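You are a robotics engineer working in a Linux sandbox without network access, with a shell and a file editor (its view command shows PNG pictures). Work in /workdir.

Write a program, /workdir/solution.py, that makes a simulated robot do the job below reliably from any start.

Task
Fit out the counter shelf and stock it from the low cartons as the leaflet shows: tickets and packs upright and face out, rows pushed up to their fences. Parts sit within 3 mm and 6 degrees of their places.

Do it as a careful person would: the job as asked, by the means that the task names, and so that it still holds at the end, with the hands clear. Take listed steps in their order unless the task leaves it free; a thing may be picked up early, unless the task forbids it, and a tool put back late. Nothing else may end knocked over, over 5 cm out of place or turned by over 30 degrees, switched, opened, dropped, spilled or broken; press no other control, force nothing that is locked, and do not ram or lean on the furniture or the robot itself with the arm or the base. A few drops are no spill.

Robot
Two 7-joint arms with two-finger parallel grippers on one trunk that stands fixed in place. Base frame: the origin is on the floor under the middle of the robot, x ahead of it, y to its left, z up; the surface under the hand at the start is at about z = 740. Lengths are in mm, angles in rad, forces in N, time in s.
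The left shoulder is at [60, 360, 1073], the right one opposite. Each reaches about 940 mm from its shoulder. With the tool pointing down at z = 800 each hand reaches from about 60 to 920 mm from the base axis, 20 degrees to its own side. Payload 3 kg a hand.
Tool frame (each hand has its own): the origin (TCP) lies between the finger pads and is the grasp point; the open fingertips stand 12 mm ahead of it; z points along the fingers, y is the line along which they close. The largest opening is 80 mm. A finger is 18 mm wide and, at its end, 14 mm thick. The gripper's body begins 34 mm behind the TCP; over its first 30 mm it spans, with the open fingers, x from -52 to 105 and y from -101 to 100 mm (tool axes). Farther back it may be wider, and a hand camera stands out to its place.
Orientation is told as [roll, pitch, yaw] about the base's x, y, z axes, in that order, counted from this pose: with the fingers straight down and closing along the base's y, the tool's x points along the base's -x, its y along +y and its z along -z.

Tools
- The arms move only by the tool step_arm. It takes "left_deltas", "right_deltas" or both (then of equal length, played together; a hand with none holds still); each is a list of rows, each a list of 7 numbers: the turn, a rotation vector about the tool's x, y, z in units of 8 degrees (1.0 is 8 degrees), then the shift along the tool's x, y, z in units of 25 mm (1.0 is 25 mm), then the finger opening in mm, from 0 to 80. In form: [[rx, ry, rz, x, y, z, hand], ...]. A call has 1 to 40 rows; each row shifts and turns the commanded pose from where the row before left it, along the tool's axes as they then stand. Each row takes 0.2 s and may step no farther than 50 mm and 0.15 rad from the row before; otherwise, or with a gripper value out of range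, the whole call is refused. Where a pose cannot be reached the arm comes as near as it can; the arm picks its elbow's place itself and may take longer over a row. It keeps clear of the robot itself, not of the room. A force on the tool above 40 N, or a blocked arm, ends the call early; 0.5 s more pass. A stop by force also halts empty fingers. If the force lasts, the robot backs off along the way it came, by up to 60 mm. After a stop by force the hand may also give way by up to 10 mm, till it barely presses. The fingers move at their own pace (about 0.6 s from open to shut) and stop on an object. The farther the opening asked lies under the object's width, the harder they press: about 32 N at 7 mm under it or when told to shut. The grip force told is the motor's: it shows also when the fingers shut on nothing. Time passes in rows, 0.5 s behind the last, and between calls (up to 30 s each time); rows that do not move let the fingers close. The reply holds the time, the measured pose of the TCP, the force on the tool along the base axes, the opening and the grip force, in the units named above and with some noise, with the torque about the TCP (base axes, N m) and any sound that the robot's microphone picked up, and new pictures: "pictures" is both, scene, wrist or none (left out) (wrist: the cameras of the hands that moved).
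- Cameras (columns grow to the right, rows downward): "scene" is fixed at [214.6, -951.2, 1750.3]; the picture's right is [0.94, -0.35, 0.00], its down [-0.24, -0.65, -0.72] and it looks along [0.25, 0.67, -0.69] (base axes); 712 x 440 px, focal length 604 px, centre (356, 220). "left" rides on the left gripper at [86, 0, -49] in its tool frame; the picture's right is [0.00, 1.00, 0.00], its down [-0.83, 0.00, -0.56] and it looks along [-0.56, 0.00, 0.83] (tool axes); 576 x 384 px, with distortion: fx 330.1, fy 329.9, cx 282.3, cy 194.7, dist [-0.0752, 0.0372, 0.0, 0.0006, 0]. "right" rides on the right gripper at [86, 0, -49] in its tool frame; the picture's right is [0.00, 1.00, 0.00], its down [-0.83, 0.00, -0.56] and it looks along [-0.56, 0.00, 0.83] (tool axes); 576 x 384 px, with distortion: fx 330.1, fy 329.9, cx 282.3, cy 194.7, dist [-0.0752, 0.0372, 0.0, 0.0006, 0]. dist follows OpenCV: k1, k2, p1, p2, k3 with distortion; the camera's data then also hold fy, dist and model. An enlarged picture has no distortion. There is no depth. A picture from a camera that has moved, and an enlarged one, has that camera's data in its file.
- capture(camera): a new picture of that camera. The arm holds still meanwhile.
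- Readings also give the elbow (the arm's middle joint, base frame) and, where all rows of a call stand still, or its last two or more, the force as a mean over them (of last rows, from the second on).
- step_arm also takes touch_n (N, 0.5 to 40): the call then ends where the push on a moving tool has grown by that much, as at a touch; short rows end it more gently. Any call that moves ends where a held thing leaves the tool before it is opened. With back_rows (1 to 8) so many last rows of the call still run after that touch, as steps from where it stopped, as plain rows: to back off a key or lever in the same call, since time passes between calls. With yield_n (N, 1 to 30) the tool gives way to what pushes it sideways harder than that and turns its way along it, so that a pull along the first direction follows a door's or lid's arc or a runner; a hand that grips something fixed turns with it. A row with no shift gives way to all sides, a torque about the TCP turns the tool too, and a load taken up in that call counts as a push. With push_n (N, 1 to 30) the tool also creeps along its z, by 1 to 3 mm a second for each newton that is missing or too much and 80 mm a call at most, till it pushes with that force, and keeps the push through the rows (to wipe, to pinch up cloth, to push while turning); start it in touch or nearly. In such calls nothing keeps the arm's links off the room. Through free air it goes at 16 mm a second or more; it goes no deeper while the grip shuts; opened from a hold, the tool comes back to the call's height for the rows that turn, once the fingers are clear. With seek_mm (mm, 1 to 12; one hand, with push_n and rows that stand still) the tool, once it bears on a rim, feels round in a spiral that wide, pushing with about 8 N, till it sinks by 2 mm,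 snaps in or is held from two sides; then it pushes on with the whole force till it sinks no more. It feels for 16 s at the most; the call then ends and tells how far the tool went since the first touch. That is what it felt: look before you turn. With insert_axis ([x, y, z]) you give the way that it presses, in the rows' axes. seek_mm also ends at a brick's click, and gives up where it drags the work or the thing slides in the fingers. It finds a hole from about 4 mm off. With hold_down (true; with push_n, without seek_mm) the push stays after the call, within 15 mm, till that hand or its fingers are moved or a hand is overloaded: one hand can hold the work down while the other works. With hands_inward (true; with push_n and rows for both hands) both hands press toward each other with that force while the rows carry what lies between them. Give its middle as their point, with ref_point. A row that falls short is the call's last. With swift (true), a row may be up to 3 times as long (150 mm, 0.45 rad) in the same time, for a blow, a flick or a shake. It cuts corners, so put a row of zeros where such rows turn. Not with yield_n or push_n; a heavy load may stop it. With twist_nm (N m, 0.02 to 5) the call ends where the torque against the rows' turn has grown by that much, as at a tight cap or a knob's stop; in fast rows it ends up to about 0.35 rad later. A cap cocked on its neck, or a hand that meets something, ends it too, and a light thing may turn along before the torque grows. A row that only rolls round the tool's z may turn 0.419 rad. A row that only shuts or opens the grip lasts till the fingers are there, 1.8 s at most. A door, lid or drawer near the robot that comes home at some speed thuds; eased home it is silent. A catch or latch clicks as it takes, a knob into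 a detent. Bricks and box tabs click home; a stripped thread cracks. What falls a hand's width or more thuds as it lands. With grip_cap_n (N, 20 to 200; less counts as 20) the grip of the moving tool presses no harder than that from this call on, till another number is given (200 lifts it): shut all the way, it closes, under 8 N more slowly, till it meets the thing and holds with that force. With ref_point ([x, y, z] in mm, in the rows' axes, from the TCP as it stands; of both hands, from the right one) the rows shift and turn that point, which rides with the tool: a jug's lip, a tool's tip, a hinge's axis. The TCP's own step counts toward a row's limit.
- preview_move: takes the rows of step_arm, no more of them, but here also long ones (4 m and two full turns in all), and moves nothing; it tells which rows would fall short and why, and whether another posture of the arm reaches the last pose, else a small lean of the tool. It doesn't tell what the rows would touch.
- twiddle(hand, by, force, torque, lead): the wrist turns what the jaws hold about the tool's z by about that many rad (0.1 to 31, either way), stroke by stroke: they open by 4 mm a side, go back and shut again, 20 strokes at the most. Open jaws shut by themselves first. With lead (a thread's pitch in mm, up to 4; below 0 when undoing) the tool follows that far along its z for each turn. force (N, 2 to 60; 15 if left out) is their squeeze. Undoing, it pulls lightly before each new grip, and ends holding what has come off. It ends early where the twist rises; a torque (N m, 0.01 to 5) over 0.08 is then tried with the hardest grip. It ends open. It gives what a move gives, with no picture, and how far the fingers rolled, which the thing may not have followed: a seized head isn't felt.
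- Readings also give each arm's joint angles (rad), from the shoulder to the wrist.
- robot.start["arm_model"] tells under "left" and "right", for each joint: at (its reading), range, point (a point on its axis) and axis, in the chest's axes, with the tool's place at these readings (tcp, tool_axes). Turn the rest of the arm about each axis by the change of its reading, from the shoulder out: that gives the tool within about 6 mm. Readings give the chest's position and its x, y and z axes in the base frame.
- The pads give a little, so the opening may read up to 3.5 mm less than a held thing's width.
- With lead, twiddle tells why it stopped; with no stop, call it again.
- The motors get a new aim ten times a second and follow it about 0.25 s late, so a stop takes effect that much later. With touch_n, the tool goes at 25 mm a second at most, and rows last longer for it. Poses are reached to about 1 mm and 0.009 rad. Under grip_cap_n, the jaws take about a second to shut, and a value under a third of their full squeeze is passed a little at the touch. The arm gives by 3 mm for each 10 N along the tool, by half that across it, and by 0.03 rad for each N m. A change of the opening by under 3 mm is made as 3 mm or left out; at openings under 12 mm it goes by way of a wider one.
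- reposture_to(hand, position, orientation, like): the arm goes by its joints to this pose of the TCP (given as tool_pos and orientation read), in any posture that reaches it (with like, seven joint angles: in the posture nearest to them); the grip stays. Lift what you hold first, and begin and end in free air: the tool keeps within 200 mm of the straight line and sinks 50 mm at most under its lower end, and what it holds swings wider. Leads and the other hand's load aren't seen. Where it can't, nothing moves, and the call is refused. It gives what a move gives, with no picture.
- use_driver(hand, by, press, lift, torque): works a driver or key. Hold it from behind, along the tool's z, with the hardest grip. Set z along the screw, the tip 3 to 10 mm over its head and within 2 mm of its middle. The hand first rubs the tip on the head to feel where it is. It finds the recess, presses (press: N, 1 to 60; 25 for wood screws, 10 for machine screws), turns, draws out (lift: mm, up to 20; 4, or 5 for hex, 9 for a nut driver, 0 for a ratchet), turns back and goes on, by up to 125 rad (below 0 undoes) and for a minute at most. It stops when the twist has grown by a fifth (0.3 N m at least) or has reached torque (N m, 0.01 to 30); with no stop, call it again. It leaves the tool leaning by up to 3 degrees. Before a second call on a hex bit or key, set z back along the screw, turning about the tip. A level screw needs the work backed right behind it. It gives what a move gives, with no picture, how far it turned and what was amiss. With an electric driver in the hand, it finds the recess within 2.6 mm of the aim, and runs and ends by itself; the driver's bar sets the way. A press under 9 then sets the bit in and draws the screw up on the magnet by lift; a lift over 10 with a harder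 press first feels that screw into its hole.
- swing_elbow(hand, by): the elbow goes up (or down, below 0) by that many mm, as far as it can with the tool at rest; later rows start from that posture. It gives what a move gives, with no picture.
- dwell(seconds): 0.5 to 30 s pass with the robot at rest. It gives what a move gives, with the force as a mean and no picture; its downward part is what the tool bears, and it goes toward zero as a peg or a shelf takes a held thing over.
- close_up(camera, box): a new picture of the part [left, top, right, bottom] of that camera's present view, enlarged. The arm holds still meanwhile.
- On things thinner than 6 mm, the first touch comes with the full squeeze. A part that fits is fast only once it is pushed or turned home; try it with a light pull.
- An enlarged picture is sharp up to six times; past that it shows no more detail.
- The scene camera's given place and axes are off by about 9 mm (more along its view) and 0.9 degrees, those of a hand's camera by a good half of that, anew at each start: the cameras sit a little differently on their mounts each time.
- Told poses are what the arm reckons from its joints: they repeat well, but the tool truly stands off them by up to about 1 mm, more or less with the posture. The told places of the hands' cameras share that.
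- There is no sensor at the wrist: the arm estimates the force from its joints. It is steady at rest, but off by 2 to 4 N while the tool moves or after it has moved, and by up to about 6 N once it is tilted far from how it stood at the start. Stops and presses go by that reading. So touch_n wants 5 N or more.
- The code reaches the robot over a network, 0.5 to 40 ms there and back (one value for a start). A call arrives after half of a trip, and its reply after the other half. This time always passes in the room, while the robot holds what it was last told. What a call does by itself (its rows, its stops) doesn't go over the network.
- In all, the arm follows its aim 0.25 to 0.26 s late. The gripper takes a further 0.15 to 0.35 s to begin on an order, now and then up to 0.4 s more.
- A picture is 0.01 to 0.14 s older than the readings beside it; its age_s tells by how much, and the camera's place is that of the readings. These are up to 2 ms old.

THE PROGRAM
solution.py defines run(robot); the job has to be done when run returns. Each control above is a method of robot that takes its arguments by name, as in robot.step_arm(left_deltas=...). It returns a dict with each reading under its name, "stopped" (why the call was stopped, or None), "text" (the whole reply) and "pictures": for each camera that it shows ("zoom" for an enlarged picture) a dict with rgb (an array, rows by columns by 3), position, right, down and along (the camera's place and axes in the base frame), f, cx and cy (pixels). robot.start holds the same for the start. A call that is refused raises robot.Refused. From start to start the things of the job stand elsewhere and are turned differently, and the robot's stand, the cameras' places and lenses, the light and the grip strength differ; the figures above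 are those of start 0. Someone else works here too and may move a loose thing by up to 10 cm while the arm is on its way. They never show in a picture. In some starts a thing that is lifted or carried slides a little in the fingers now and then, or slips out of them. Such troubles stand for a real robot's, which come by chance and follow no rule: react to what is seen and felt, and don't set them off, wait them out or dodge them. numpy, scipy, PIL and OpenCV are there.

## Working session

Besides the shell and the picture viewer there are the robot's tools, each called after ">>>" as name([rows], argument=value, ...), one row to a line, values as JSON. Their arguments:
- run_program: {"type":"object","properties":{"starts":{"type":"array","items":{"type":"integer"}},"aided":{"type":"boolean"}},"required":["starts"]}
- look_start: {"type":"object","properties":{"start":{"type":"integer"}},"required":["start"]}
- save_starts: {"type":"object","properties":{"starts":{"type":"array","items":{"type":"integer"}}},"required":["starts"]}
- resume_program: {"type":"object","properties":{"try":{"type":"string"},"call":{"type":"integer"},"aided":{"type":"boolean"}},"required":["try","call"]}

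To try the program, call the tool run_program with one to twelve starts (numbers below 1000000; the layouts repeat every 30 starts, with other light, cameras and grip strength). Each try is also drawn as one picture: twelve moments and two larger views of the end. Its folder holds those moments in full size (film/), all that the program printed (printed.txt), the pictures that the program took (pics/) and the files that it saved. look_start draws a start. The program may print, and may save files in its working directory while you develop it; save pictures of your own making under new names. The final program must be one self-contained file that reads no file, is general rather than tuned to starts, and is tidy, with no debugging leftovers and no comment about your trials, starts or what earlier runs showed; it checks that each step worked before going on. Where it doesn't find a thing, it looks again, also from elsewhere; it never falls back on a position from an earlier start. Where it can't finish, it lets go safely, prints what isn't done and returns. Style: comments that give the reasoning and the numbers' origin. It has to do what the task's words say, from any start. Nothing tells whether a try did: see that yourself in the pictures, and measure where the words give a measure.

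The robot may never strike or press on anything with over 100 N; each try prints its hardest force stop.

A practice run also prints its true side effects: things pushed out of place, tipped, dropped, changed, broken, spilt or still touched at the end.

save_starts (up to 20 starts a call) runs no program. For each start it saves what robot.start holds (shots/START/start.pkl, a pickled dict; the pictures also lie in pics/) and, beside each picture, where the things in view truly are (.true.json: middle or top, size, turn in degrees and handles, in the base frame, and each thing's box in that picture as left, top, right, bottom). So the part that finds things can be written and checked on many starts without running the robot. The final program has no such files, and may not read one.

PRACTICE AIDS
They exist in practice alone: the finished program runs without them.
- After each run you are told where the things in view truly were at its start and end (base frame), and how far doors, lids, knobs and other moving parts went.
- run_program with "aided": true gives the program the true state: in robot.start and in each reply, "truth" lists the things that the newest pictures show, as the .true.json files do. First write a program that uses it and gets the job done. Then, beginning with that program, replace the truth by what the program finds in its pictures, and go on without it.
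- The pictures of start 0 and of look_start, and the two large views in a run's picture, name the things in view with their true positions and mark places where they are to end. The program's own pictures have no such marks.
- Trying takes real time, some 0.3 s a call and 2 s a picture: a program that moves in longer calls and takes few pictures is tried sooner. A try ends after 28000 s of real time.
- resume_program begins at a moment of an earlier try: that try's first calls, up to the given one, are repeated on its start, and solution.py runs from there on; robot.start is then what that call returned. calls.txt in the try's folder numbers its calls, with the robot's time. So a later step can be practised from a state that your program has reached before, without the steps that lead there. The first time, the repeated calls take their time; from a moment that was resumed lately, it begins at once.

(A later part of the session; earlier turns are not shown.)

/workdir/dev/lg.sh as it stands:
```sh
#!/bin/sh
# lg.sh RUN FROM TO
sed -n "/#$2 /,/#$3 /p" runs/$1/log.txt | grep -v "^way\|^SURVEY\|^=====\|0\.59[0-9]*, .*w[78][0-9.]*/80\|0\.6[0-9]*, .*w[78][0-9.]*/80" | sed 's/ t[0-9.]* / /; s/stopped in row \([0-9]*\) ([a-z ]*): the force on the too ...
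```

>>> run_program(starts=[66,68,73,74], aided=true)

```text
start 66: the program ran to its end; ended at 1380 s after 737 calls; force stops 0; side effects: none; picture: runs/047_start66/film.png
truly, at the start (base frame, mm): lane divider middle [363.0, 164.0, 774.0], turned -91.0 degrees; lane divider middle [359.0, -36.0, 774.0], turned -91.0 degrees; lane divider middle [394.0, 163.0, 774.0], turned -91.0 degrees; lane divider middle [390.0, -37.0, 774.0], turned -91.0 degrees; long front fence middle [333.0, 213.0, 767.0], turned -91.0 degrees; blue price ticket middle [296.0, -60.0, 771.0], turned -91.0 degrees; short front fence middle [330.0, 65.0, 767.0], turned -91.0 degrees; yellow price ticket middle [301.0, 190.0, 771.0], turned -91.0 degrees; long front fence middle [327.0, -84.0, 767.0], turned -91.0 degrees; purple price ticket middle [299.0, 65.0, 771.0], turned -91.0 degrees; lavender wipes pack middle [423.0, 395.0, 787.0], turned -88.0 degrees; pocket wipes pack middle [486.0, 396.0, 777.0], turned -91.0 degrees; travel wipes pack middle [549.0, 397.0, 776.0], turned -88.0 degrees; lavender wipes pack middle [612.0, 398.0, 787.0], turned 90.0 degrees; pocket wipes pack middle [674.0, 399.0, 777.0], turned -87.0 degrees; travel wipes pack middle [323.0, -278.0, 776.0], turned -93.0 degrees
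truly, at the end (base frame, mm): lane divider middle [543.0, 104.0, 784.0], turned 0.0 degrees; lane divider middle [542.0, -6.0, 784.0], turned 180.0 degrees; lane divider middle [407.0, -35.0, 759.0], turned -90.0 degrees; long front fence middle [356.0, 209.0, 767.0], turned -94.0 degrees; blue price ticket middle [441.0, 180.0, 782.0], turned -90.0 degrees; short front fence middle [377.0, 112.0, 757.0], turned -176.0 degrees; yellow price ticket middle [263.0, 163.0, 741.0], turned -62.0 degrees; long front fence middle [466.0, 181.0, 777.0], turned -90.0 degrees; purple price ticket middle [441.0, -80.0, 782.0], turned -90.0 degrees; travel wipes pack middle [323.0, -278.0, 776.0], turned -93.0 degrees; lavender wipes pack middle [386.0, -283.0, 787.0], turned -96.0 degrees; pocket wipes pack middle [449.0, -288.0, 777.0], turned 87.0 degrees; travel wipes pack middle [512.0, -292.0, 776.0], turned -95.0 degrees; lavender wipes pack middle [574.0, -297.0, 787.0], turned -92.0 degrees; slotted board middle [361.0, 60.0, 748.0], turned -94.0 degrees; pink face wipes pack middle [380.0, 630.0, 798.0], turned -88.0 degrees

 42 divider drop; L57:t41
 141 divider drop; L160:t90 160 there is no room to take it; L180:t90 180 there is no room to take it;FAILED it has fallen and could not be stood up

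 194 long fence drop; L209:tNone? L219:tNone?
 224 long fence the fingers did not close on it;
 347 short fence it no longer stands where it was; L362:t90 L372:t90 L387:t90
 405 short fence drop; L419:t90 L429:t90? 431 the fingertips did not come down on it;FAILED it has fallen and could not be stood up
 L443:tNone? L457:tNone? L467:t4? 469 the fingers did not get round it; L481:t4? 483 the fingers did not get round it; L495:t4? L509:t4? 511 the fingers did not get round it;FAILED it has fallen and could not be stood up

 524 blue ticket drop; L537:t90
 621 yellow ticket drop; L634:t95 L646:t95 646 there is no room to take it; L658:t95 658 there is no room to take it;FAILED it has fallen and could not be stood up

 671 purple ticket drop; L684:t90

start 68: the program ran to its end; ended at 1573 s after 790 calls; force stops 0; side effects: none; picture: runs/047_start68/film.png
truly, at the start (base frame, mm): lane divider middle [412.0, 117.0, 774.0], turned -94.0 degrees; lane divider middle [400.0, -83.0, 774.0], turned -94.0 degrees; lane divider middle [443.0, 115.0, 774.0], turned -94.0 degrees; lane divider middle [431.0, -85.0, 774.0], turned -94.0 degrees; long front fence middle [384.0, 168.0, 767.0], turned -94.0 degrees; blue price ticket middle [336.0, -104.0, 771.0], turned -94.0 degrees; short front fence middle [375.0, 19.0, 767.0], turned -94.0 degrees; yellow price ticket middle [352.0, 146.0, 771.0], turned -94.0 degrees; long front fence middle [366.0, -130.0, 767.0], turned -94.0 degrees; purple price ticket middle [344.0, 21.0, 771.0], turned -94.0 degrees; lavender wipes pack middle [461.0, 412.0, 787.0], turned -89.0 degrees; pocket wipes pack middle [524.0, 412.0, 777.0], turned -92.0 degrees; travel wipes pack middle [587.0, 412.0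, 776.0], turned -89.0 degrees; lavender wipes pack middle [650.0, 412.0, 787.0], turned 89.0 degrees; pocket wipes pack middle [713.0, 411.0, 777.0], turned -88.0 degrees; travel wipes pack middle [435.0, -306.0, 776.0], turned -89.0 degrees
truly, at the end (base frame, mm): lane divider middle [593.0, -6.0, 784.0], turned -180.0 degrees; lane divider middle [441.0, 114.0, 774.0], turned -94.0 degrees; lane divider middle [592.0, 106.0, 784.0], turned 0.0 degrees; lane divider middle [592.0, 254.0, 784.0], turned 0.0 degrees; long front fence middle [390.0, 174.0, 757.0], turned -94.0 degrees; blue price ticket middle [491.0, 180.0, 782.0], turned -90.0 degrees; short front fence middle [383.0, 22.0, 757.0], turned -113.0 degrees; yellow price ticket middle [491.0, 51.0, 782.0], turned -90.0 degrees; long front fence middle [516.0, 180.0, 777.0], turned -90.0 degrees; purple price ticket middle [490.0, -79.0, 781.0], turned -90.0 degrees; lavender wipes pack middle [461.0, 412.0, 787.0], turned -89.0 degrees; pocket wipes pack middle [524.0, 412.0, 777.0], turned -92.0 degrees; travel wipes pack middle [587.0, 412.0, 776.0], turned -89.0 degrees; lavender wipes pack middle [650.0, 412.0, 787.0], turned 89.0 degrees; pocket wipes pack middle [713.0, 411.0, 777.0], turned -88.0 degrees; travel wipes pack middle [435.0, -306.0, 776.0], turned -89.0 degrees

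 42 divider drop; L61:t70 61 there is no room to take it; L94:t70 96 the fingers did not get round it;
 105 divider drop; L116:t70 118 the fingers did not get round it; L135:t90 135 there is no room to take it; L184:t63 L215:t90 L230:t90 L267:t78 274 the fingers did not get round it; L309:t79
 314 divider the fingers did not close on it; L330:t79FAILED it has fallen and could not be stood up

 368 long fence drop; L385:t90 391 the fingers did not get round it;
 422 short fence drop; L439:t90 439 there is no room to take it; L459:t90 459 there is no room to take it;FAILED it has fallen and could not be stood up
 L471:t90 L486:t90 492 the fingers did not get round it; L504:t90 510 the fingers did not get round it; L522:t90 528 the fingers did not get round it;FAILED it has fallen and could not be stood up

 539 blue ticket drop; L552:t90
 614 yellow ticket drop; L625:t90
 691 purple ticket drop; L704:t90 711 the fingers did not get round it; L723:t90 L738:t90

start 73: the program ran to its end; ended at 1470 s after 804 calls; force stops 2, the hardest at 40 N; side effects: none; picture: runs/047_start73/film.png
truly, at the start (base frame, mm): lane divider middle [465.0, 257.0, 774.0], turned -92.0 degrees; lane divider middle [458.0, 57.0, 774.0], turned -92.0 degrees; lane divider middle [496.0, 256.0, 774.0], turned -92.0 degrees; lane divider middle [489.0, 56.0, 774.0], turned -92.0 degrees; long front fence middle [436.0, 307.0, 767.0], turned -92.0 degrees; short front fence middle [431.0, 158.0, 767.0], turned -92.0 degrees; yellow price ticket middle [404.0, 284.0, 771.0], turned -92.0 degrees; long front fence middle [426.0, 9.0, 767.0], turned -92.0 degrees; purple price ticket middle [400.0, 159.0, 771.0], turned -92.0 degrees; lavender wipes pack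 middle [456.0, 502.0, 787.0], turned -93.0 degrees; pocket wipes pack middle [518.0, 497.0, 777.0], turned -97.0 degrees; travel wipes pack middle [581.0, 491.0, 776.0], turned -94.0 degrees; lavender wipes pack middle [644.0, 486.0, 787.0], turned 84.0 degrees; pocket wipes pack middle [707.0, 481.0, 777.0], turned -93.0 degrees; lavender wipes pack middle [494.0, -190.0, 787.0], turned -98.0 degrees; pocket wipes pack middle [557.0, -196.0, 777.0], turned 85.0 degrees
truly, at the end (base frame, mm): lane divider middle [643.0, 354.0, 784.0], turned 0.0 degrees; lane divider middle [637.0, 210.0, 770.0], turned 18.0 degrees; lane divider middle [446.0, 255.0, 758.0], turned -90.0 degrees; lane divider middle [643.0, 94.0, 784.0], turned 0.0 degrees; long front fence middle [565.0, 20.0, 777.0], turned -90.0 degrees; blue price ticket middle [539.0, 279.0, 782.0], turned -90.0 degrees; short front fence middle [387.0, 127.0, 766.0], turned -90.0 degrees; yellow price ticket middle [411.0, 277.0, 760.0], turned -90.0 degrees; long front fence middle [567.0, 278.0, 786.0], turned -89.0 degrees; purple price ticket middle [376.0, 155.0, 771.0], turned -90.0 degrees; lavender wipes pack middle [455.0, 504.0, 787.0], turned -93.0 degrees; pocket wipes pack middle [518.0, 497.0, 777.0], turned -97.0 degrees; travel wipes pack middle [581.0, 491.0, 776.0], turned -94.0 degrees; lavender wipes pack middle [644.0, 486.0, 787.0], turned 84.0 degrees; pocket wipes pack middle [707.0, 481.0, 777.0], turned -93.0 degrees; travel wipes pack middle [432.0, -184.0, 776.0], turned -94.0 degrees

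 64 divider drop; L79:t90 79 there is no room to take it;
 88 divider it slipped out of the fingers; L99:t90 99 there is no room to take it; 99 80.1 is not a number from 0 to 80; 99 80.1 is not a number from 0 to 80; 99 80.1 is not a number from 0 to 80; L109:t90
 117 divider the fingers did not close on it; 136 it did not go into its slot;
 142 divider it was put back;FAILED it did not go into its slot
 L153:t90 153 there is no room to take it; L164:t90
 172 divider the fingers did not close on it; L207:t90 207 there is no room to take it; 207 80.1 is not a number from 0 to 80; 207 80.1 is not a number from 0 to 80; 207 80.1 is not a number from 0 to 80; L217:t90
 225 divider the fingers did not close on it; L237:t90 237 there is no room to take it; L248:t90
 256 divider the fingers did not close on it; L268:t90 268 there is no room to take it; L279:t90
 287 divider the fingers did not close on it;FAILED it has fallen and could not be stood up

 297 long fence drop; L314:t74 L333:t86 339 the fingers did not get round it;
 362 long fence it does not sit in its slot; 362 80.1 is not a number from 0 to 80; 362 80.1 is not a number from 0 to 80; 362 80.1 is not a number from 0 to 80; L372:t64 L387:t66 L414:t9
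 442 long fence it does not sit in its slot;FAILED it does not sit in its slot

 453 short fence drop; L468:t31 L482:t31?
 492 short fence the fingers did not get round it;
 503 short fence the fingers did not get round it;FAILED the fingers did not get round it

 518 long fence drop; L533:t90 L554:t90
 611 blue ticket drop; L622:t90
 683 yellow ticket drop; L694:t77 L709:t75 L724:t75 L739:t75 745 the fingers did not get round it;
 760 yellow ticket the fingers did not close on it;FAILED the fingers did not close on it

 769 purple ticket the fingers did not get round it;
 782 purple ticket the fingers did not get round it;
 794 purple ticket the fingers did not close on it;FAILED the fingers did not close on it

start 74: the program ran to its end; ended at 1014 s after 571 calls; force stops 0; side effects: none; picture: runs/047_start74/film.png
truly, at the start (base frame, mm): lane divider middle [398.0, 170.0, 774.0], turned -92.0 degrees; lane divider middle [392.0, -30.0, 774.0], turned -92.0 degrees; lane divider middle [429.0, 169.0, 774.0], turned -92.0 degrees; lane divider middle [423.0, -31.0, 774.0], turned -92.0 degrees; long front fence middle [369.0, 220.0, 767.0], turned -92.0 degrees; blue price ticket middle [330.0, -53.0, 771.0], turned -92.0 degrees; short front fence middle [364.0, 71.0, 767.0], turned -92.0 degrees; yellow price ticket middle [337.0, 197.0, 771.0], turned -92.0 degrees; long front fence middle [360.0, -78.0, 767.0], turned -92.0 degrees; purple price ticket middle [333.0, 72.0, 771.0], turned -92.0 degrees; lavender wipes pack middle [366.0, 435.0, 787.0], turned -82.0 degrees; pocket wipes pack middle [429.0, 442.0, 777.0], turned -86.0 degrees; travel wipes pack middle [491.0, 449.0, 776.0], turned -83.0 degrees; lavender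 wipes pack middle [554.0, 456.0, 787.0], turned 95.0 degrees; pocket wipes pack middle [617.0, 462.0, 777.0], turned -82.0 degrees; travel wipes pack middle [417.0, -250.0, 776.0], turned -89.0 degrees
truly, at the end (base frame, mm): lane divider middle [592.0, 44.0, 784.0], turned 0.0 degrees; lane divider middle [591.0, 156.0, 784.0], turned 0.0 degrees; lane divider middle [593.0, -104.0, 784.0], turned 180.0 degrees; long front fence middle [360.0, 250.0, 757.0], turned -106.0 degrees; blue price ticket middle [400.0, -33.0, 741.0], turned -94.0 degrees; short front fence middle [515.0, 100.0, 778.0], turned -90.0 degrees; yellow price ticket middle [443.0, 229.0, 741.0], turned -96.0 degrees; long front fence middle [515.0, 229.0, 777.0], turned -90.0 degrees; purple price ticket middle [420.0, 102.0, 745.0], turned -113.0 degrees; travel wipes pack middle [417.0, -250.0, 776.0], turned -89.0 degrees; lavender wipes pack middle [480.0, -251.0, 787.0], turned -93.0 degrees; pocket wipes pack middle [543.0, -252.0, 777.0], turned 90.0 degrees; travel wipes pack middle [606.0, -253.0, 776.0], turned -92.0 degrees; lavender wipes pack middle [669.0, -254.0, 787.0], turned -89.0 degrees; slotted board middle [328.0, 105.0, 748.0], turned -99.0 degrees; low carton middle [543.0, -252.0, 756.0], turned -91.0 degrees

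 122 long fence drop; L137:t90? L147:t90? L157:t90? L167:t90? L177:t90? L189:t90? 189 it is lost;
 219 short fence drop; L234:t48 L279:t90? L289:t90? 293 there is no room to take it; L305:t90? L315:t90? L325:t90? L335:t90? L345:t90?
 354 long fence the fingers did not close on it;FAILED it has fallen and could not be stood up

 368 blue ticket drop; L381:t109 L396:t109 L411:t109 L426:t108 L441:t108 L456:t108FAILED it has fallen and could not be stood up

 490 yellow ticket drop; L503:t90 503 there is no room to take it; L515:t90 515 there is no room to take it;FAILED it has fallen and could not be stood up

 544 purple ticket drop; L557:t95 557 there is no room to take it; L569:t95 569 there is no room to take it;FAILED it has fallen and could not be stood up
```

```bash
cd /workdir; dev/lg.sh 047_start68 385 391; dev/lg.sh 047_start68 704 711; dev/lg.sh 047_start73 333 339; grep -h " L\(160\|209\|219\) " runs/047_start66/log.txt; grep -h " L\(61\|94\|135\|439\) " runs/047_start68/log.txt;  grep -h " L\(79\|109\) " runs/047_start73/log.txt; dev/lg.sh 047_start73 110 117; python3 dev/ev8.py 047_start66:160 047_start74:137 047_start66:209
```

```text
  L385 0.26/0.23 [381 170 758] [176   0 -92] err [ 0 -1  1] y-4 t90
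#386 l n17 [380.2,170.3,869.8] [0.005,0.002,-0.072] F[-1.7,2.4,2.6] w36.0/36 g0.0  
#387 l n2 [381.7,171.5,782.3] [0.0,-0.005,-0.07] F[-1.3,2.4,2.0] w36.0/36 g0.0 {touch_n: 7} 
#388 l n14 [381.1,171.4,771.7] [0.0,-0.004,-0.072] F[-1.4,2.8,-0.4] w36.0/36 g0.0 {touch_n: 5} TOUCH7
#389 l n2 [380.3,172.0,841.1] [-0.009,0.0,-0.07] F[-1.2,3.4,1.1] w36.0/36 g0.1  
#390 l n14 [383.1,199.0,829.0] [0.001,0.002,-1.653] F[-1.2,1.6,-0.6] w51.0/51 g0.0  
#391 l n2 [383.3,198.7,809.0] [-0.002,0.002,-1.646] F[-1.6,2.7,3.7] w51.0/51 g0.0 {touch_n: 7} TOUCH2
  L704 0.43/0.00 [383   8 761] [-162    0   98] err [ 0 -1  1] y18 t90
#705 l n20 [382.0,8.8,869.5] [0.0,-0.009,0.319] F[-1.7,2.6,1.3] w19.6/20 g0.0  
#706 l n2 [381.8,9.2,785.7] [0.0,0.005,0.319] F[-1.1,1.2,1.9] w19.6/20 g0.1 {touch_n: 7} 
#707 l n13 [382.7,9.6,774.3] [0.0,0.005,0.319] F[-2.6,3.3,2.1] w19.8/20 g0.0 {touch_n: 5} TOUCH8
#708 l n2 [381.9,9.5,843.5] [0.0,0.005,0.319] F[-2.0,3.0,-0.6] w19.6/20 g0.0  
#709 l n15 [372.1,34.6,831.5] [0.139,0.011,-1.248] F[-1.3,2.0,3.3] w58.6/59 g0.1  
#710 l n2 [372.7,35.0,777.8] [0.133,0.005,-1.248] F[-2.4,1.3,2.2] w58.6/59 g0.0 {touch_n: 7} 
#711 l n4 [371.1,35.2,774.0] [0.131,0.005,-1.248] F[-2.4,2.2,3.8] w58.6/59 g0.1 {touch_n: 6} TOUCH4
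  L333 0.94/0.00 [442 312 758] [-3  0 80] err [1 0 0] y-3 t86
#334 l n18 [439.9,311.4,870.5] [0.0,0.004,-0.057] F[0.3,-0.3,-0.4] w35.8/36 g0.0  
#335 l n2 [441.6,312.4,781.8] [-0.004,-0.006,-0.061] F[-0.2,-0.3,-0.9] w35.8/36 g0.0 {touch_n: 7} 
#336 l n13 [440.5,312.9,772.1] [0.005,-0.005,-0.061] F[0.1,0.0,0.7] w35.8/36 g0.1 {touch_n: 5} TOUCH7
#337 l n2 [441.4,313.6,841.6] [0.003,-0.003,-0.061] F[-0.2,0.5,-1.2] w35.8/36 g0.0  
#338 l n14 [441.8,339.6,829.8] [0.007,-0.002,-1.628] F[-0.2,-0.6,-0.6] w51.0/51 g0.1  
#339 l n2 [442.0,340.6,778.4] [-0.003,0.007,-1.627] F[0.7,-0.6,-1.0] w51.0/51 g0.0 {touch_n: 7} TOUCH2
  L160 0.80/0.00 [388 -33 757] [172   0  89] err [-1  0 -1] y-8 t90
  L209 0.20/0.18 [331  85 769] [ 3 -1 50] 
  L219 0.24/0.23 [449  22 779] [-180    0  -40] 
  L61 0.41/0.00 [422 115 762] [172  -1 101] err [ 6 -2  0] y-4 t70
  L94 0.69/0.00 [415 116 764] [-4  0 62] err [-1 -1  2] y-4 t70
  L135 0.77/0.00 [426 -86 756] [176   0  86] err [-1 -2 -2] y-4 t90
  L439 0.34/0.00 [379  18 758] [-26   0 -88] err [ 1 -1  1] y-25 t90
  L79 0.77/0.00 [469 257 759] [ -1  -1 -95] err [1 0 1] y-2 t90
  L109 0.69/0.00 [634 227 772] [96 -1 92] err [1 0 2] y96 t90
#110 l n8 [633.2,228.3,870.6] [0.003,0.005,-1.461] F[0.1,-1.1,-0.2] w37.2/37 g0.0  
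#111 l n2 [632.9,226.8,794.8] [0.002,-0.003,-1.461] F[-0.2,0.5,0.4] w37.2/37 g0.0 {touch_n: 7} 
#112 l n13 [632.6,227.1,793.2] [0.005,-0.004,-1.461] F[0.1,-0.1,1.5] w37.2/37 g0.1 {touch_n: 5} TOUCH4
#113 l n2 [632.1,226.9,862.8] [0.002,-0.003,-1.461] F[-0.1,0.2,-0.9] w37.2/37 g0.1  
#114 l n14 [660.5,230.5,849.4] [-0.003,0.0,-3.032] F[0.2,0.3,1.3] w64.1/64 g0.0  
#115 l n2 [660.8,230.9,797.7] [-0.003,0.0,-3.03] F[-0.2,-0.4,0.3] w64.1/64 g0.1 {touch_n: 7} 
#116 l n5 [660.1,230.9,789.1] [-0.003,0.0,-3.03] F[0.9,-0.3,-0.8] w64.1/64 g0.1 {touch_n: 6} 
#117 l n2 [660.3,230.9,789.2] [-0.003,0.005,-3.03] F[0.8,-1.0,-1.2] w0.0/0 g17.2 {grip_cap_n: 20} 
047 66/loc0160 divider 0.80/0.00 [388 -33 758] [-8  0 90] err [-1  0  0] y-8 t90
047 74/loc0137 long fen 0.22/0.20 [489 205 760] [ -1   0 -12] err [ 96 -14   3] y-8 t90
047 66/loc0209 long fen 0.20/0.18 [331  85 769] [ 3 -1 50] None
```

View /workdir/view/a.jpg

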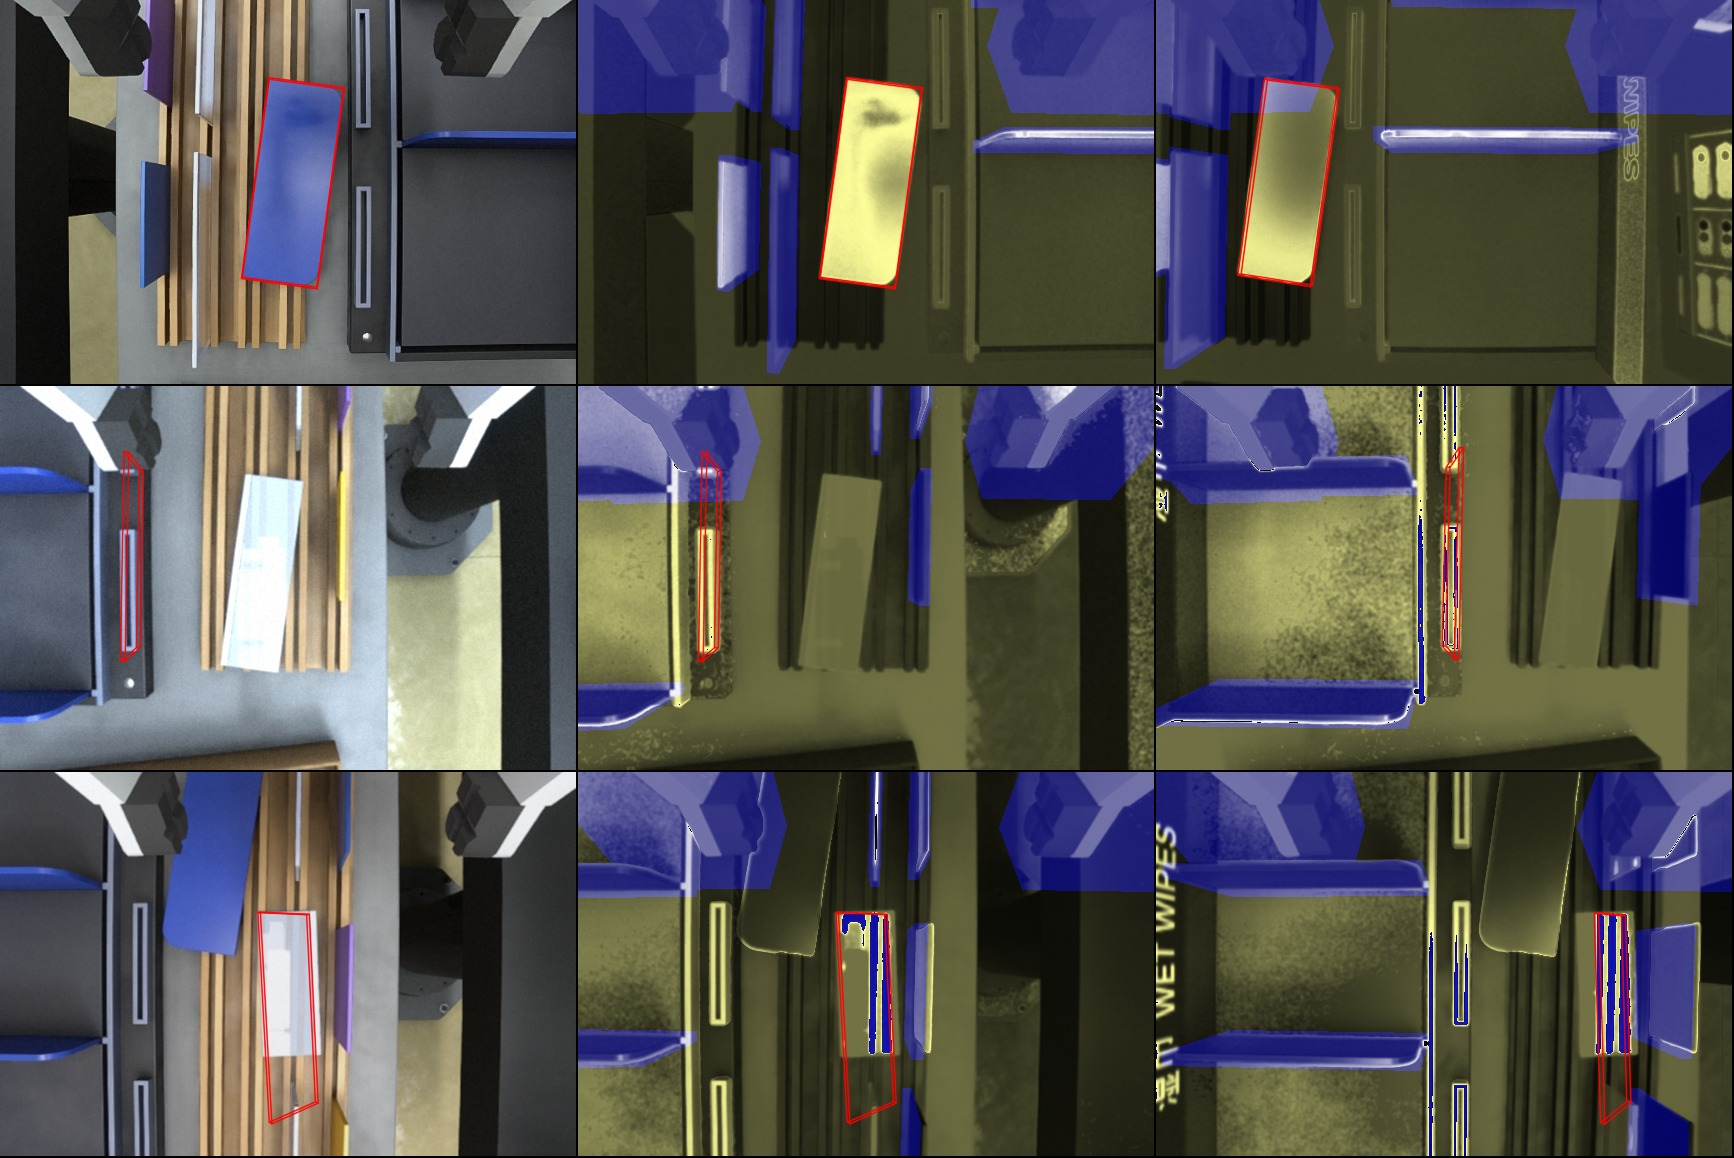

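```bash
cd /workdir && wc -l src/* && cat src/10_base.py
```

```text
  316 src/10_base.py
  229 src/20_shelf.py
  156 src/30_things.py
  165 src/40_handling.py
  213 src/45_finding.py
  205 src/50_righting.py
  496 src/60_job.py
 1780 total
from collections import namedtuple

import cv2
import numpy as np
from scipy.ndimage import gaussian_filter, gaussian_filter1d, map_coordinates
from scipy.optimize import least_squares, minimize
from scipy.spatial.transform import Rotation

# ---------------------------------------------------------------- geometry

UP = np.array([0.0, 0.0, 1.0])


class Frame:
    """A rigid placement: an origin, and a matrix whose columns are its axes."""

    def __init__(self, origin=(0, 0, 0), axes=None):
        self.origin = np.array(origin, float)
        self.axes = np.eye(3) if axes is None else np.array(axes, float)

    @staticmethod
    def at(x=0.0, y=0.0, z=0.0, yaw=0.0, pitch=0.0, roll=0.0):
        return Frame((x, y, z), Rotation.from_euler("xyz", [roll, pitch, yaw]).as_matrix())

    @staticmethod
    def twist(six):
        """From a shift and a rotation vector."""
        return Frame(six[:3], Rotation.from_rotvec(six[3:]).as_matrix())

    def __matmul__(self, other):
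        return Frame(self(other.origin), self.axes @ other.axes)

    def __call__(self, points):
        return np.asarray(points, float) @ self.axes.T + self.origin

    def inverse(self):
        return Frame(-self.origin @ self.axes, self.axes.T)

    def shifted(self, by):
        return Frame(self.origin + by, self.axes)

    def at_height(self, z):
        return Frame([*self.origin[:2], z], self.axes)

    @property
    def yaw(self):
        return np.arctan2(self.axes[1, 0], self.axes[0, 0])


def wrap(angle, period=2 * np.pi):
    return (angle + period / 2) % period - period / 2


def unit(vectors):
    return vectors / (np.linalg.norm(vectors, axis=-1, keepdims=True) + 1e-12)


def hidden(eye, points, boxes):
    """Which points lie behind one of the boxes (frame, half sizes), seen from the eye."""
    behind = np.zeros(len(points), bool)
    for frame, half in boxes:
        into = frame.inverse()
        start = into(eye)
        way = into(points) - start + 1e-9
        a, b = (-np.array(half) - start) / way, (np.array(half) - start) / way
        enter, leave = np.minimum(a, b).max(1), np.maximum(a, b).min(1)
        behind |= (enter < leave) & (enter < 1) & (leave > 0)
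    return behind


class Trouble(Exception):
    """A step did not work out; the text says how."""


class Astray(Trouble):
    """A thing of this kind has left the hand or its place; the frame is where it last was."""

    def __init__(self, text, kind, frame):
        super().__init__(text)
        self.kind, self.frame = kind, frame


# ---------------------------------------------------------------- the robot

FINGERS_DOWN = Frame(axes=np.diag([-1.0, 1.0, -1.0]))   # the tool at roll = pitch = yaw = 0
CAMERA_LEAN = 0.5975                                     # of the hand camera, toward the fingers
CAMERA = Frame([86, 0, -49], np.transpose([[0, 1, 0],
                                           [-np.cos(CAMERA_LEAN), 0, -np.sin(CAMERA_LEAN)],
                                           [-np.sin(CAMERA_LEAN), 0, np.cos(CAMERA_LEAN)]]))
TIP = 12.0                                               # the fingertips, ahead of the TCP
ROW_MM, ROW_RAD, MAX_ROWS = 45.0, 0.14, 40               # a little under step_arm's limits
WRIST_BACK, WRIST_ASIDE = 207.0, 88.0                    # the wrist's middle, from the TCP
WRIST_SPAN = (222.0, 712.0)                              # from the shoulder, inside the elbow's stops
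NEAR, REACH = 312.0, 795.0                               # the same for the TCP with the fingers down
ELBOW_UP = (0.0, -0.4, 0.0, 2.6, 0.0, 0.9, -0.8)
TRUNK_X = 290.0                                          # the wrist stays this far ahead of the trunk
CLEAR_Z = 900.0                                          # an empty hand passes over everything


def hand(x, y, z, yaw=0.0, pitch=0.0, roll=0.0):
    """A tool pose, with its angles counted as the robot tells them."""
    return Frame.at(x, y, z, yaw, pitch, roll) @ FINGERS_DOWN


class Picture:
    """A hand camera's picture. Its pose is the told one, corrected by the arm's mount."""

    def __init__(self, data, arm):
        self.arm, self.width = arm, arm.width
        self.rgb = np.asarray(data["rgb"], np.float32)
        self.grey = self.rgb.mean(2)
        axes = np.transpose([data["right"], data["down"], data["along"]])
        self.told = Frame(data["position"], Rotation.from_matrix(axes).as_matrix())
        self.tool = self.told @ CAMERA.inverse()
        self.focal = np.array([data["f"], data.get("fy", data["f"])])
        self.centre = np.array([data["cx"], data["cy"]]) - 0.5   # told from the pixel's corner
        self.dist = data.get("dist", np.zeros(5))
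        self.size = np.array(self.grey.shape[::-1])

    @property
    def eye(self):
        return self.told(self.arm.mount[:3])

    def project(self, points, mount=None):
        """Pixels of points; those outside the lens's field land far off the picture."""
        camera = self.told @ Frame.twist(self.arm.mount if mount is None else mount)
        q = camera.inverse()(points)
        depth = np.maximum(q[..., 2], 1e-3)
        x, y = np.clip(q[..., 0] / depth, -3, 3), np.clip(q[..., 1] / depth, -3, 3)
        k1, k2, p1, p2, k3 = self.dist
        r = np.minimum(x * x + y * y, 2.0)
        bent = np.stack([x * k + 2 * p1 * x * y + p2 * (r + 2 * x * x),
                         y * k + 2 * p2 * x * y + p1 * (r + 2 * y * y)], -1)
        return self.centre + self.focal * bent

    def inside(self, pixels, margin=0):
        return np.all((pixels >= margin) & (pixels <= self.size - 1 - margin), -1)

    def fingers(self):
        """Boxes round this hand's own fingers, which hide what is behind them."""
        return [(self.tool @ Frame([0, side * (self.width / 2 + 16), -12]), (15, 20, 28))
                for side in (-1, 1)]

    def clear(self, boxes=()):
        """1 for the pixels that show neither the fingers nor one of these boxes."""
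        mask = np.ones(self.grey.shape, np.float32)
        corners = np.reshape(np.meshgrid(*[(-1, 1)] * 3), (3, 8)).T
        for frame, half in [*self.fingers(), *boxes]:
            cv2.fillConvexPoly(mask, cv2.convexHull(np.int32(self.project(frame(corners * half)))), 0)
        return mask

    def sample(self, image, points):
        """The image's values at a grid of points in the room, and which of them are in view."""
        pixels = self.project(points).astype(np.float32)
        values = cv2.remap(image, pixels[..., 0], pixels[..., 1], cv2.INTER_LINEAR,
                           borderMode=cv2.BORDER_REPLICATE)
        return values, self.inside(pixels)


class Arm:
    """One arm, moved to poses in the base frame."""

    def __init__(self, robot, name):
        self.robot, self.name = robot, name
        self.side = 1 if name == "left" else -1
        self.shoulder = np.array([60.0, self.side * 360.0, 1073.0])
        self.reply = robot.start
        self.opening = 80.0
        self.mount = np.zeros(6)     # how the camera sits off its told pose
        self.shelf = None            # the shelf's frame as this arm reckons it
        self.cast = np.ones(3)       # the camera's colour cast
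        self.load = None             # what the fingers hold
        self.bias = Frame()
        self.picture(robot.start["pictures"][name])

    def read(self, what):
        return np.array(self.reply[f"{self.name}_{what}"], float)

    @property
    def width(self):
        return float(self.read("grip_width"))

    @property
    def force(self):
        return self.read("contact_force")

    @property
    def told(self):
        return hand(*self.read("tool_pos"), *self.read("orientation")[::-1])

    @property
    def pose(self):
        return Frame(self.told.origin + self.bias.origin, self.bias.axes @ self.told.axes)

    def picture(self, data):
        # The tool's readings stand off the camera's by a steady millimetre or so. Everything is
        # measured by camera, so the readings are brought into line with it.
        picture = Picture(data, self)
        self.bias = Frame(picture.tool.origin - self.told.origin, picture.tool.axes @ self.told.axes.T)
        return picture

    def look(self):
        """A picture after a short rest, since pictures are a little older than their pose."""
        self.step([[0.0] * 6], pictures="wrist")
        return self.picture(self.reply["pictures"][self.name])

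    def step(self, rows, **options):
        """Plays rows at the present opening; returns why they were stopped, or None."""
        rows = [[float(v) for v in row] + [float(self.opening)] for row in rows]
        for first in range(0, len(rows), MAX_ROWS):
            deltas = {f"{self.name}_deltas": rows[first:first + MAX_ROWS]}
            self.reply = self.robot.step_arm(**deltas, **options)
            self.check_load()
            if self.reply["stopped"] or "out of reach" in self.reply["text"]:
                break
        return self.reply["stopped"]

    def check_load(self):
        load = self.load
        if load and ("left the tool" in str(self.reply["stopped"]) or self.width < 0.6 * load.width):
            self.load = None
            raise Astray("it slipped out of the fingers", load.kind, self.pose @ load.grip.inverse())

    def angles(self, pose):
        """Roll, pitch and yaw; the yaw is cut where the wrist's joint has its stop."""
        roll, pitch, yaw = Rotation.from_matrix((pose @ FINGERS_DOWN).axes).as_euler("xyz")
        middle = -self.side * 1.0
        return np.array([roll, pitch, middle + wrap(yaw - middle)])

    def between(self, start, goal, pace=ROW_MM):
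        """Poses along the straight line from start to goal, a row apart."""
        angles = self.angles(start)
        shift, turn = goal.origin - start.origin, self.angles(goal) - angles
        count = int(max(np.linalg.norm(shift) / pace, np.abs(turn).sum() / ROW_RAD)) + 1
        return [hand(*(start.origin + share * shift), *(angles + share * turn)[::-1])
                for share in np.arange(1, count + 1) / count]

    def feel(self, *poses, pace=ROW_MM, **options):
        """Moves through the poses, pace mm a row at most; returns whether something stopped it."""
        rows, last = [], self.pose
        for goal in poses:
            for pose in self.between(last, goal, pace):
                step, last = last.inverse() @ pose, pose
                rows.append([*Rotation.from_matrix(step.axes).as_rotvec(degrees=True) / 8,
                             *step.origin / 25])
        stopped = bool(self.step(rows, **options))
        if not stopped and "push_n" not in options and np.linalg.norm(self.pose.origin - last.origin) > 10:
            raise Trouble(f"the {self.name} arm does not reach {last.origin.round()}")
        return stopped

    def move(self, *poses, pace=ROW_MM):
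        """Moves through free air."""
        if self.feel(*poses, pace=pace):
            raise Trouble(f"the {self.name} arm was stopped: {self.reply['stopped']}")

    def stretch(self, place):
        """How far out from the shoulder a place lies."""
        return np.linalg.norm((place.origin - self.shoulder)[:2])

    def reaches(self, pose):
        """Whether the hand can work in this pose and above it."""
        return NEAR < self.stretch(pose) < REACH and self.excess(pose) <= 0

    def excess(self, pose, margin=0.0):
        """By how much the wrist would be too far from the shoulder, or (below 0) too near."""
        offset = pose([0, 0, -WRIST_BACK]) - self.shoulder
        x, y, z = offset @ pose.axes
        span = np.hypot(z, np.hypot(x, y) - WRIST_ASIDE)
        return span - np.clip(span, WRIST_SPAN[0] + margin, WRIST_SPAN[1] - margin)

    def awkwardness(self, pose):
        """Roughly how many mm a pose is out of bounds: by the arm's reach, by bringing the wrist
        near the trunk, or by the wrist's stop."""
        twist = abs(self.angles(pose)[2] + self.side * 1.0)
        return (abs(self.excess(pose, 12)) + max(0, TRUNK_X - pose([0, 0, -WRIST_BACK])[0])
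                + 200 * max(0, twist - 2.8))

    def within_reach(self, pose):
        """The pose, moved level to or from the shoulder as far as the arm needs."""
        outward = unit((pose([0, 0, -WRIST_BACK]) - self.shoulder) * [1, 1, 0])
        for _ in range(4):
            pose = pose.shifted(-self.excess(pose) * outward)
        return pose

    def way_to(self, goal, height=CLEAR_Z):
        """The poses of a way that leads up, across at a safe height, and down."""
        up, over = (pose.at_height(max(pose.origin[2], height)) for pose in (self.pose, goal))
        return [*map(self.within_reach, [up, *self.between(up, over)]), goal]

    def take_posture(self, joints):
        """Keeps the tool's pose, with the arm as near to these joint angles as it can be."""
        try:
            self.reply = self.robot.reposture_to(
                hand=self.name, position=self.read("tool_pos").tolist(),
                orientation=self.read("orientation").tolist(), like=list(joints))
        except self.robot.Refused:
            pass

    def look_down(self, eye, yaw=0.0):
        """A picture straight down from this point, or from as near to it as the arm comes. The
        hand has to lean for that; it leans whichever way keeps the wrist within reach."""
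        tilted = [hand(0, 0, 0, yaw - self.side * quarter * np.pi / 2, CAMERA_LEAN) for quarter in (1, 0, 2, -1)]
        goal = self.within_reach(min((pose.shifted(eye - pose(CAMERA(self.mount[:3]))) for pose in tilted),
                                     key=self.awkwardness))
        step = self.pose.inverse() @ goal
        near = np.linalg.norm(step.origin) < 70 and step.axes[0, 0] > 0.98
        self.opening = 80.0
        self.move(*([goal] if near else self.way_to(goal)))
        return self.look()

    def grip(self, opening, **options):
        self.opening = opening
        self.step([[0.0] * 6] * 2, **options)
```

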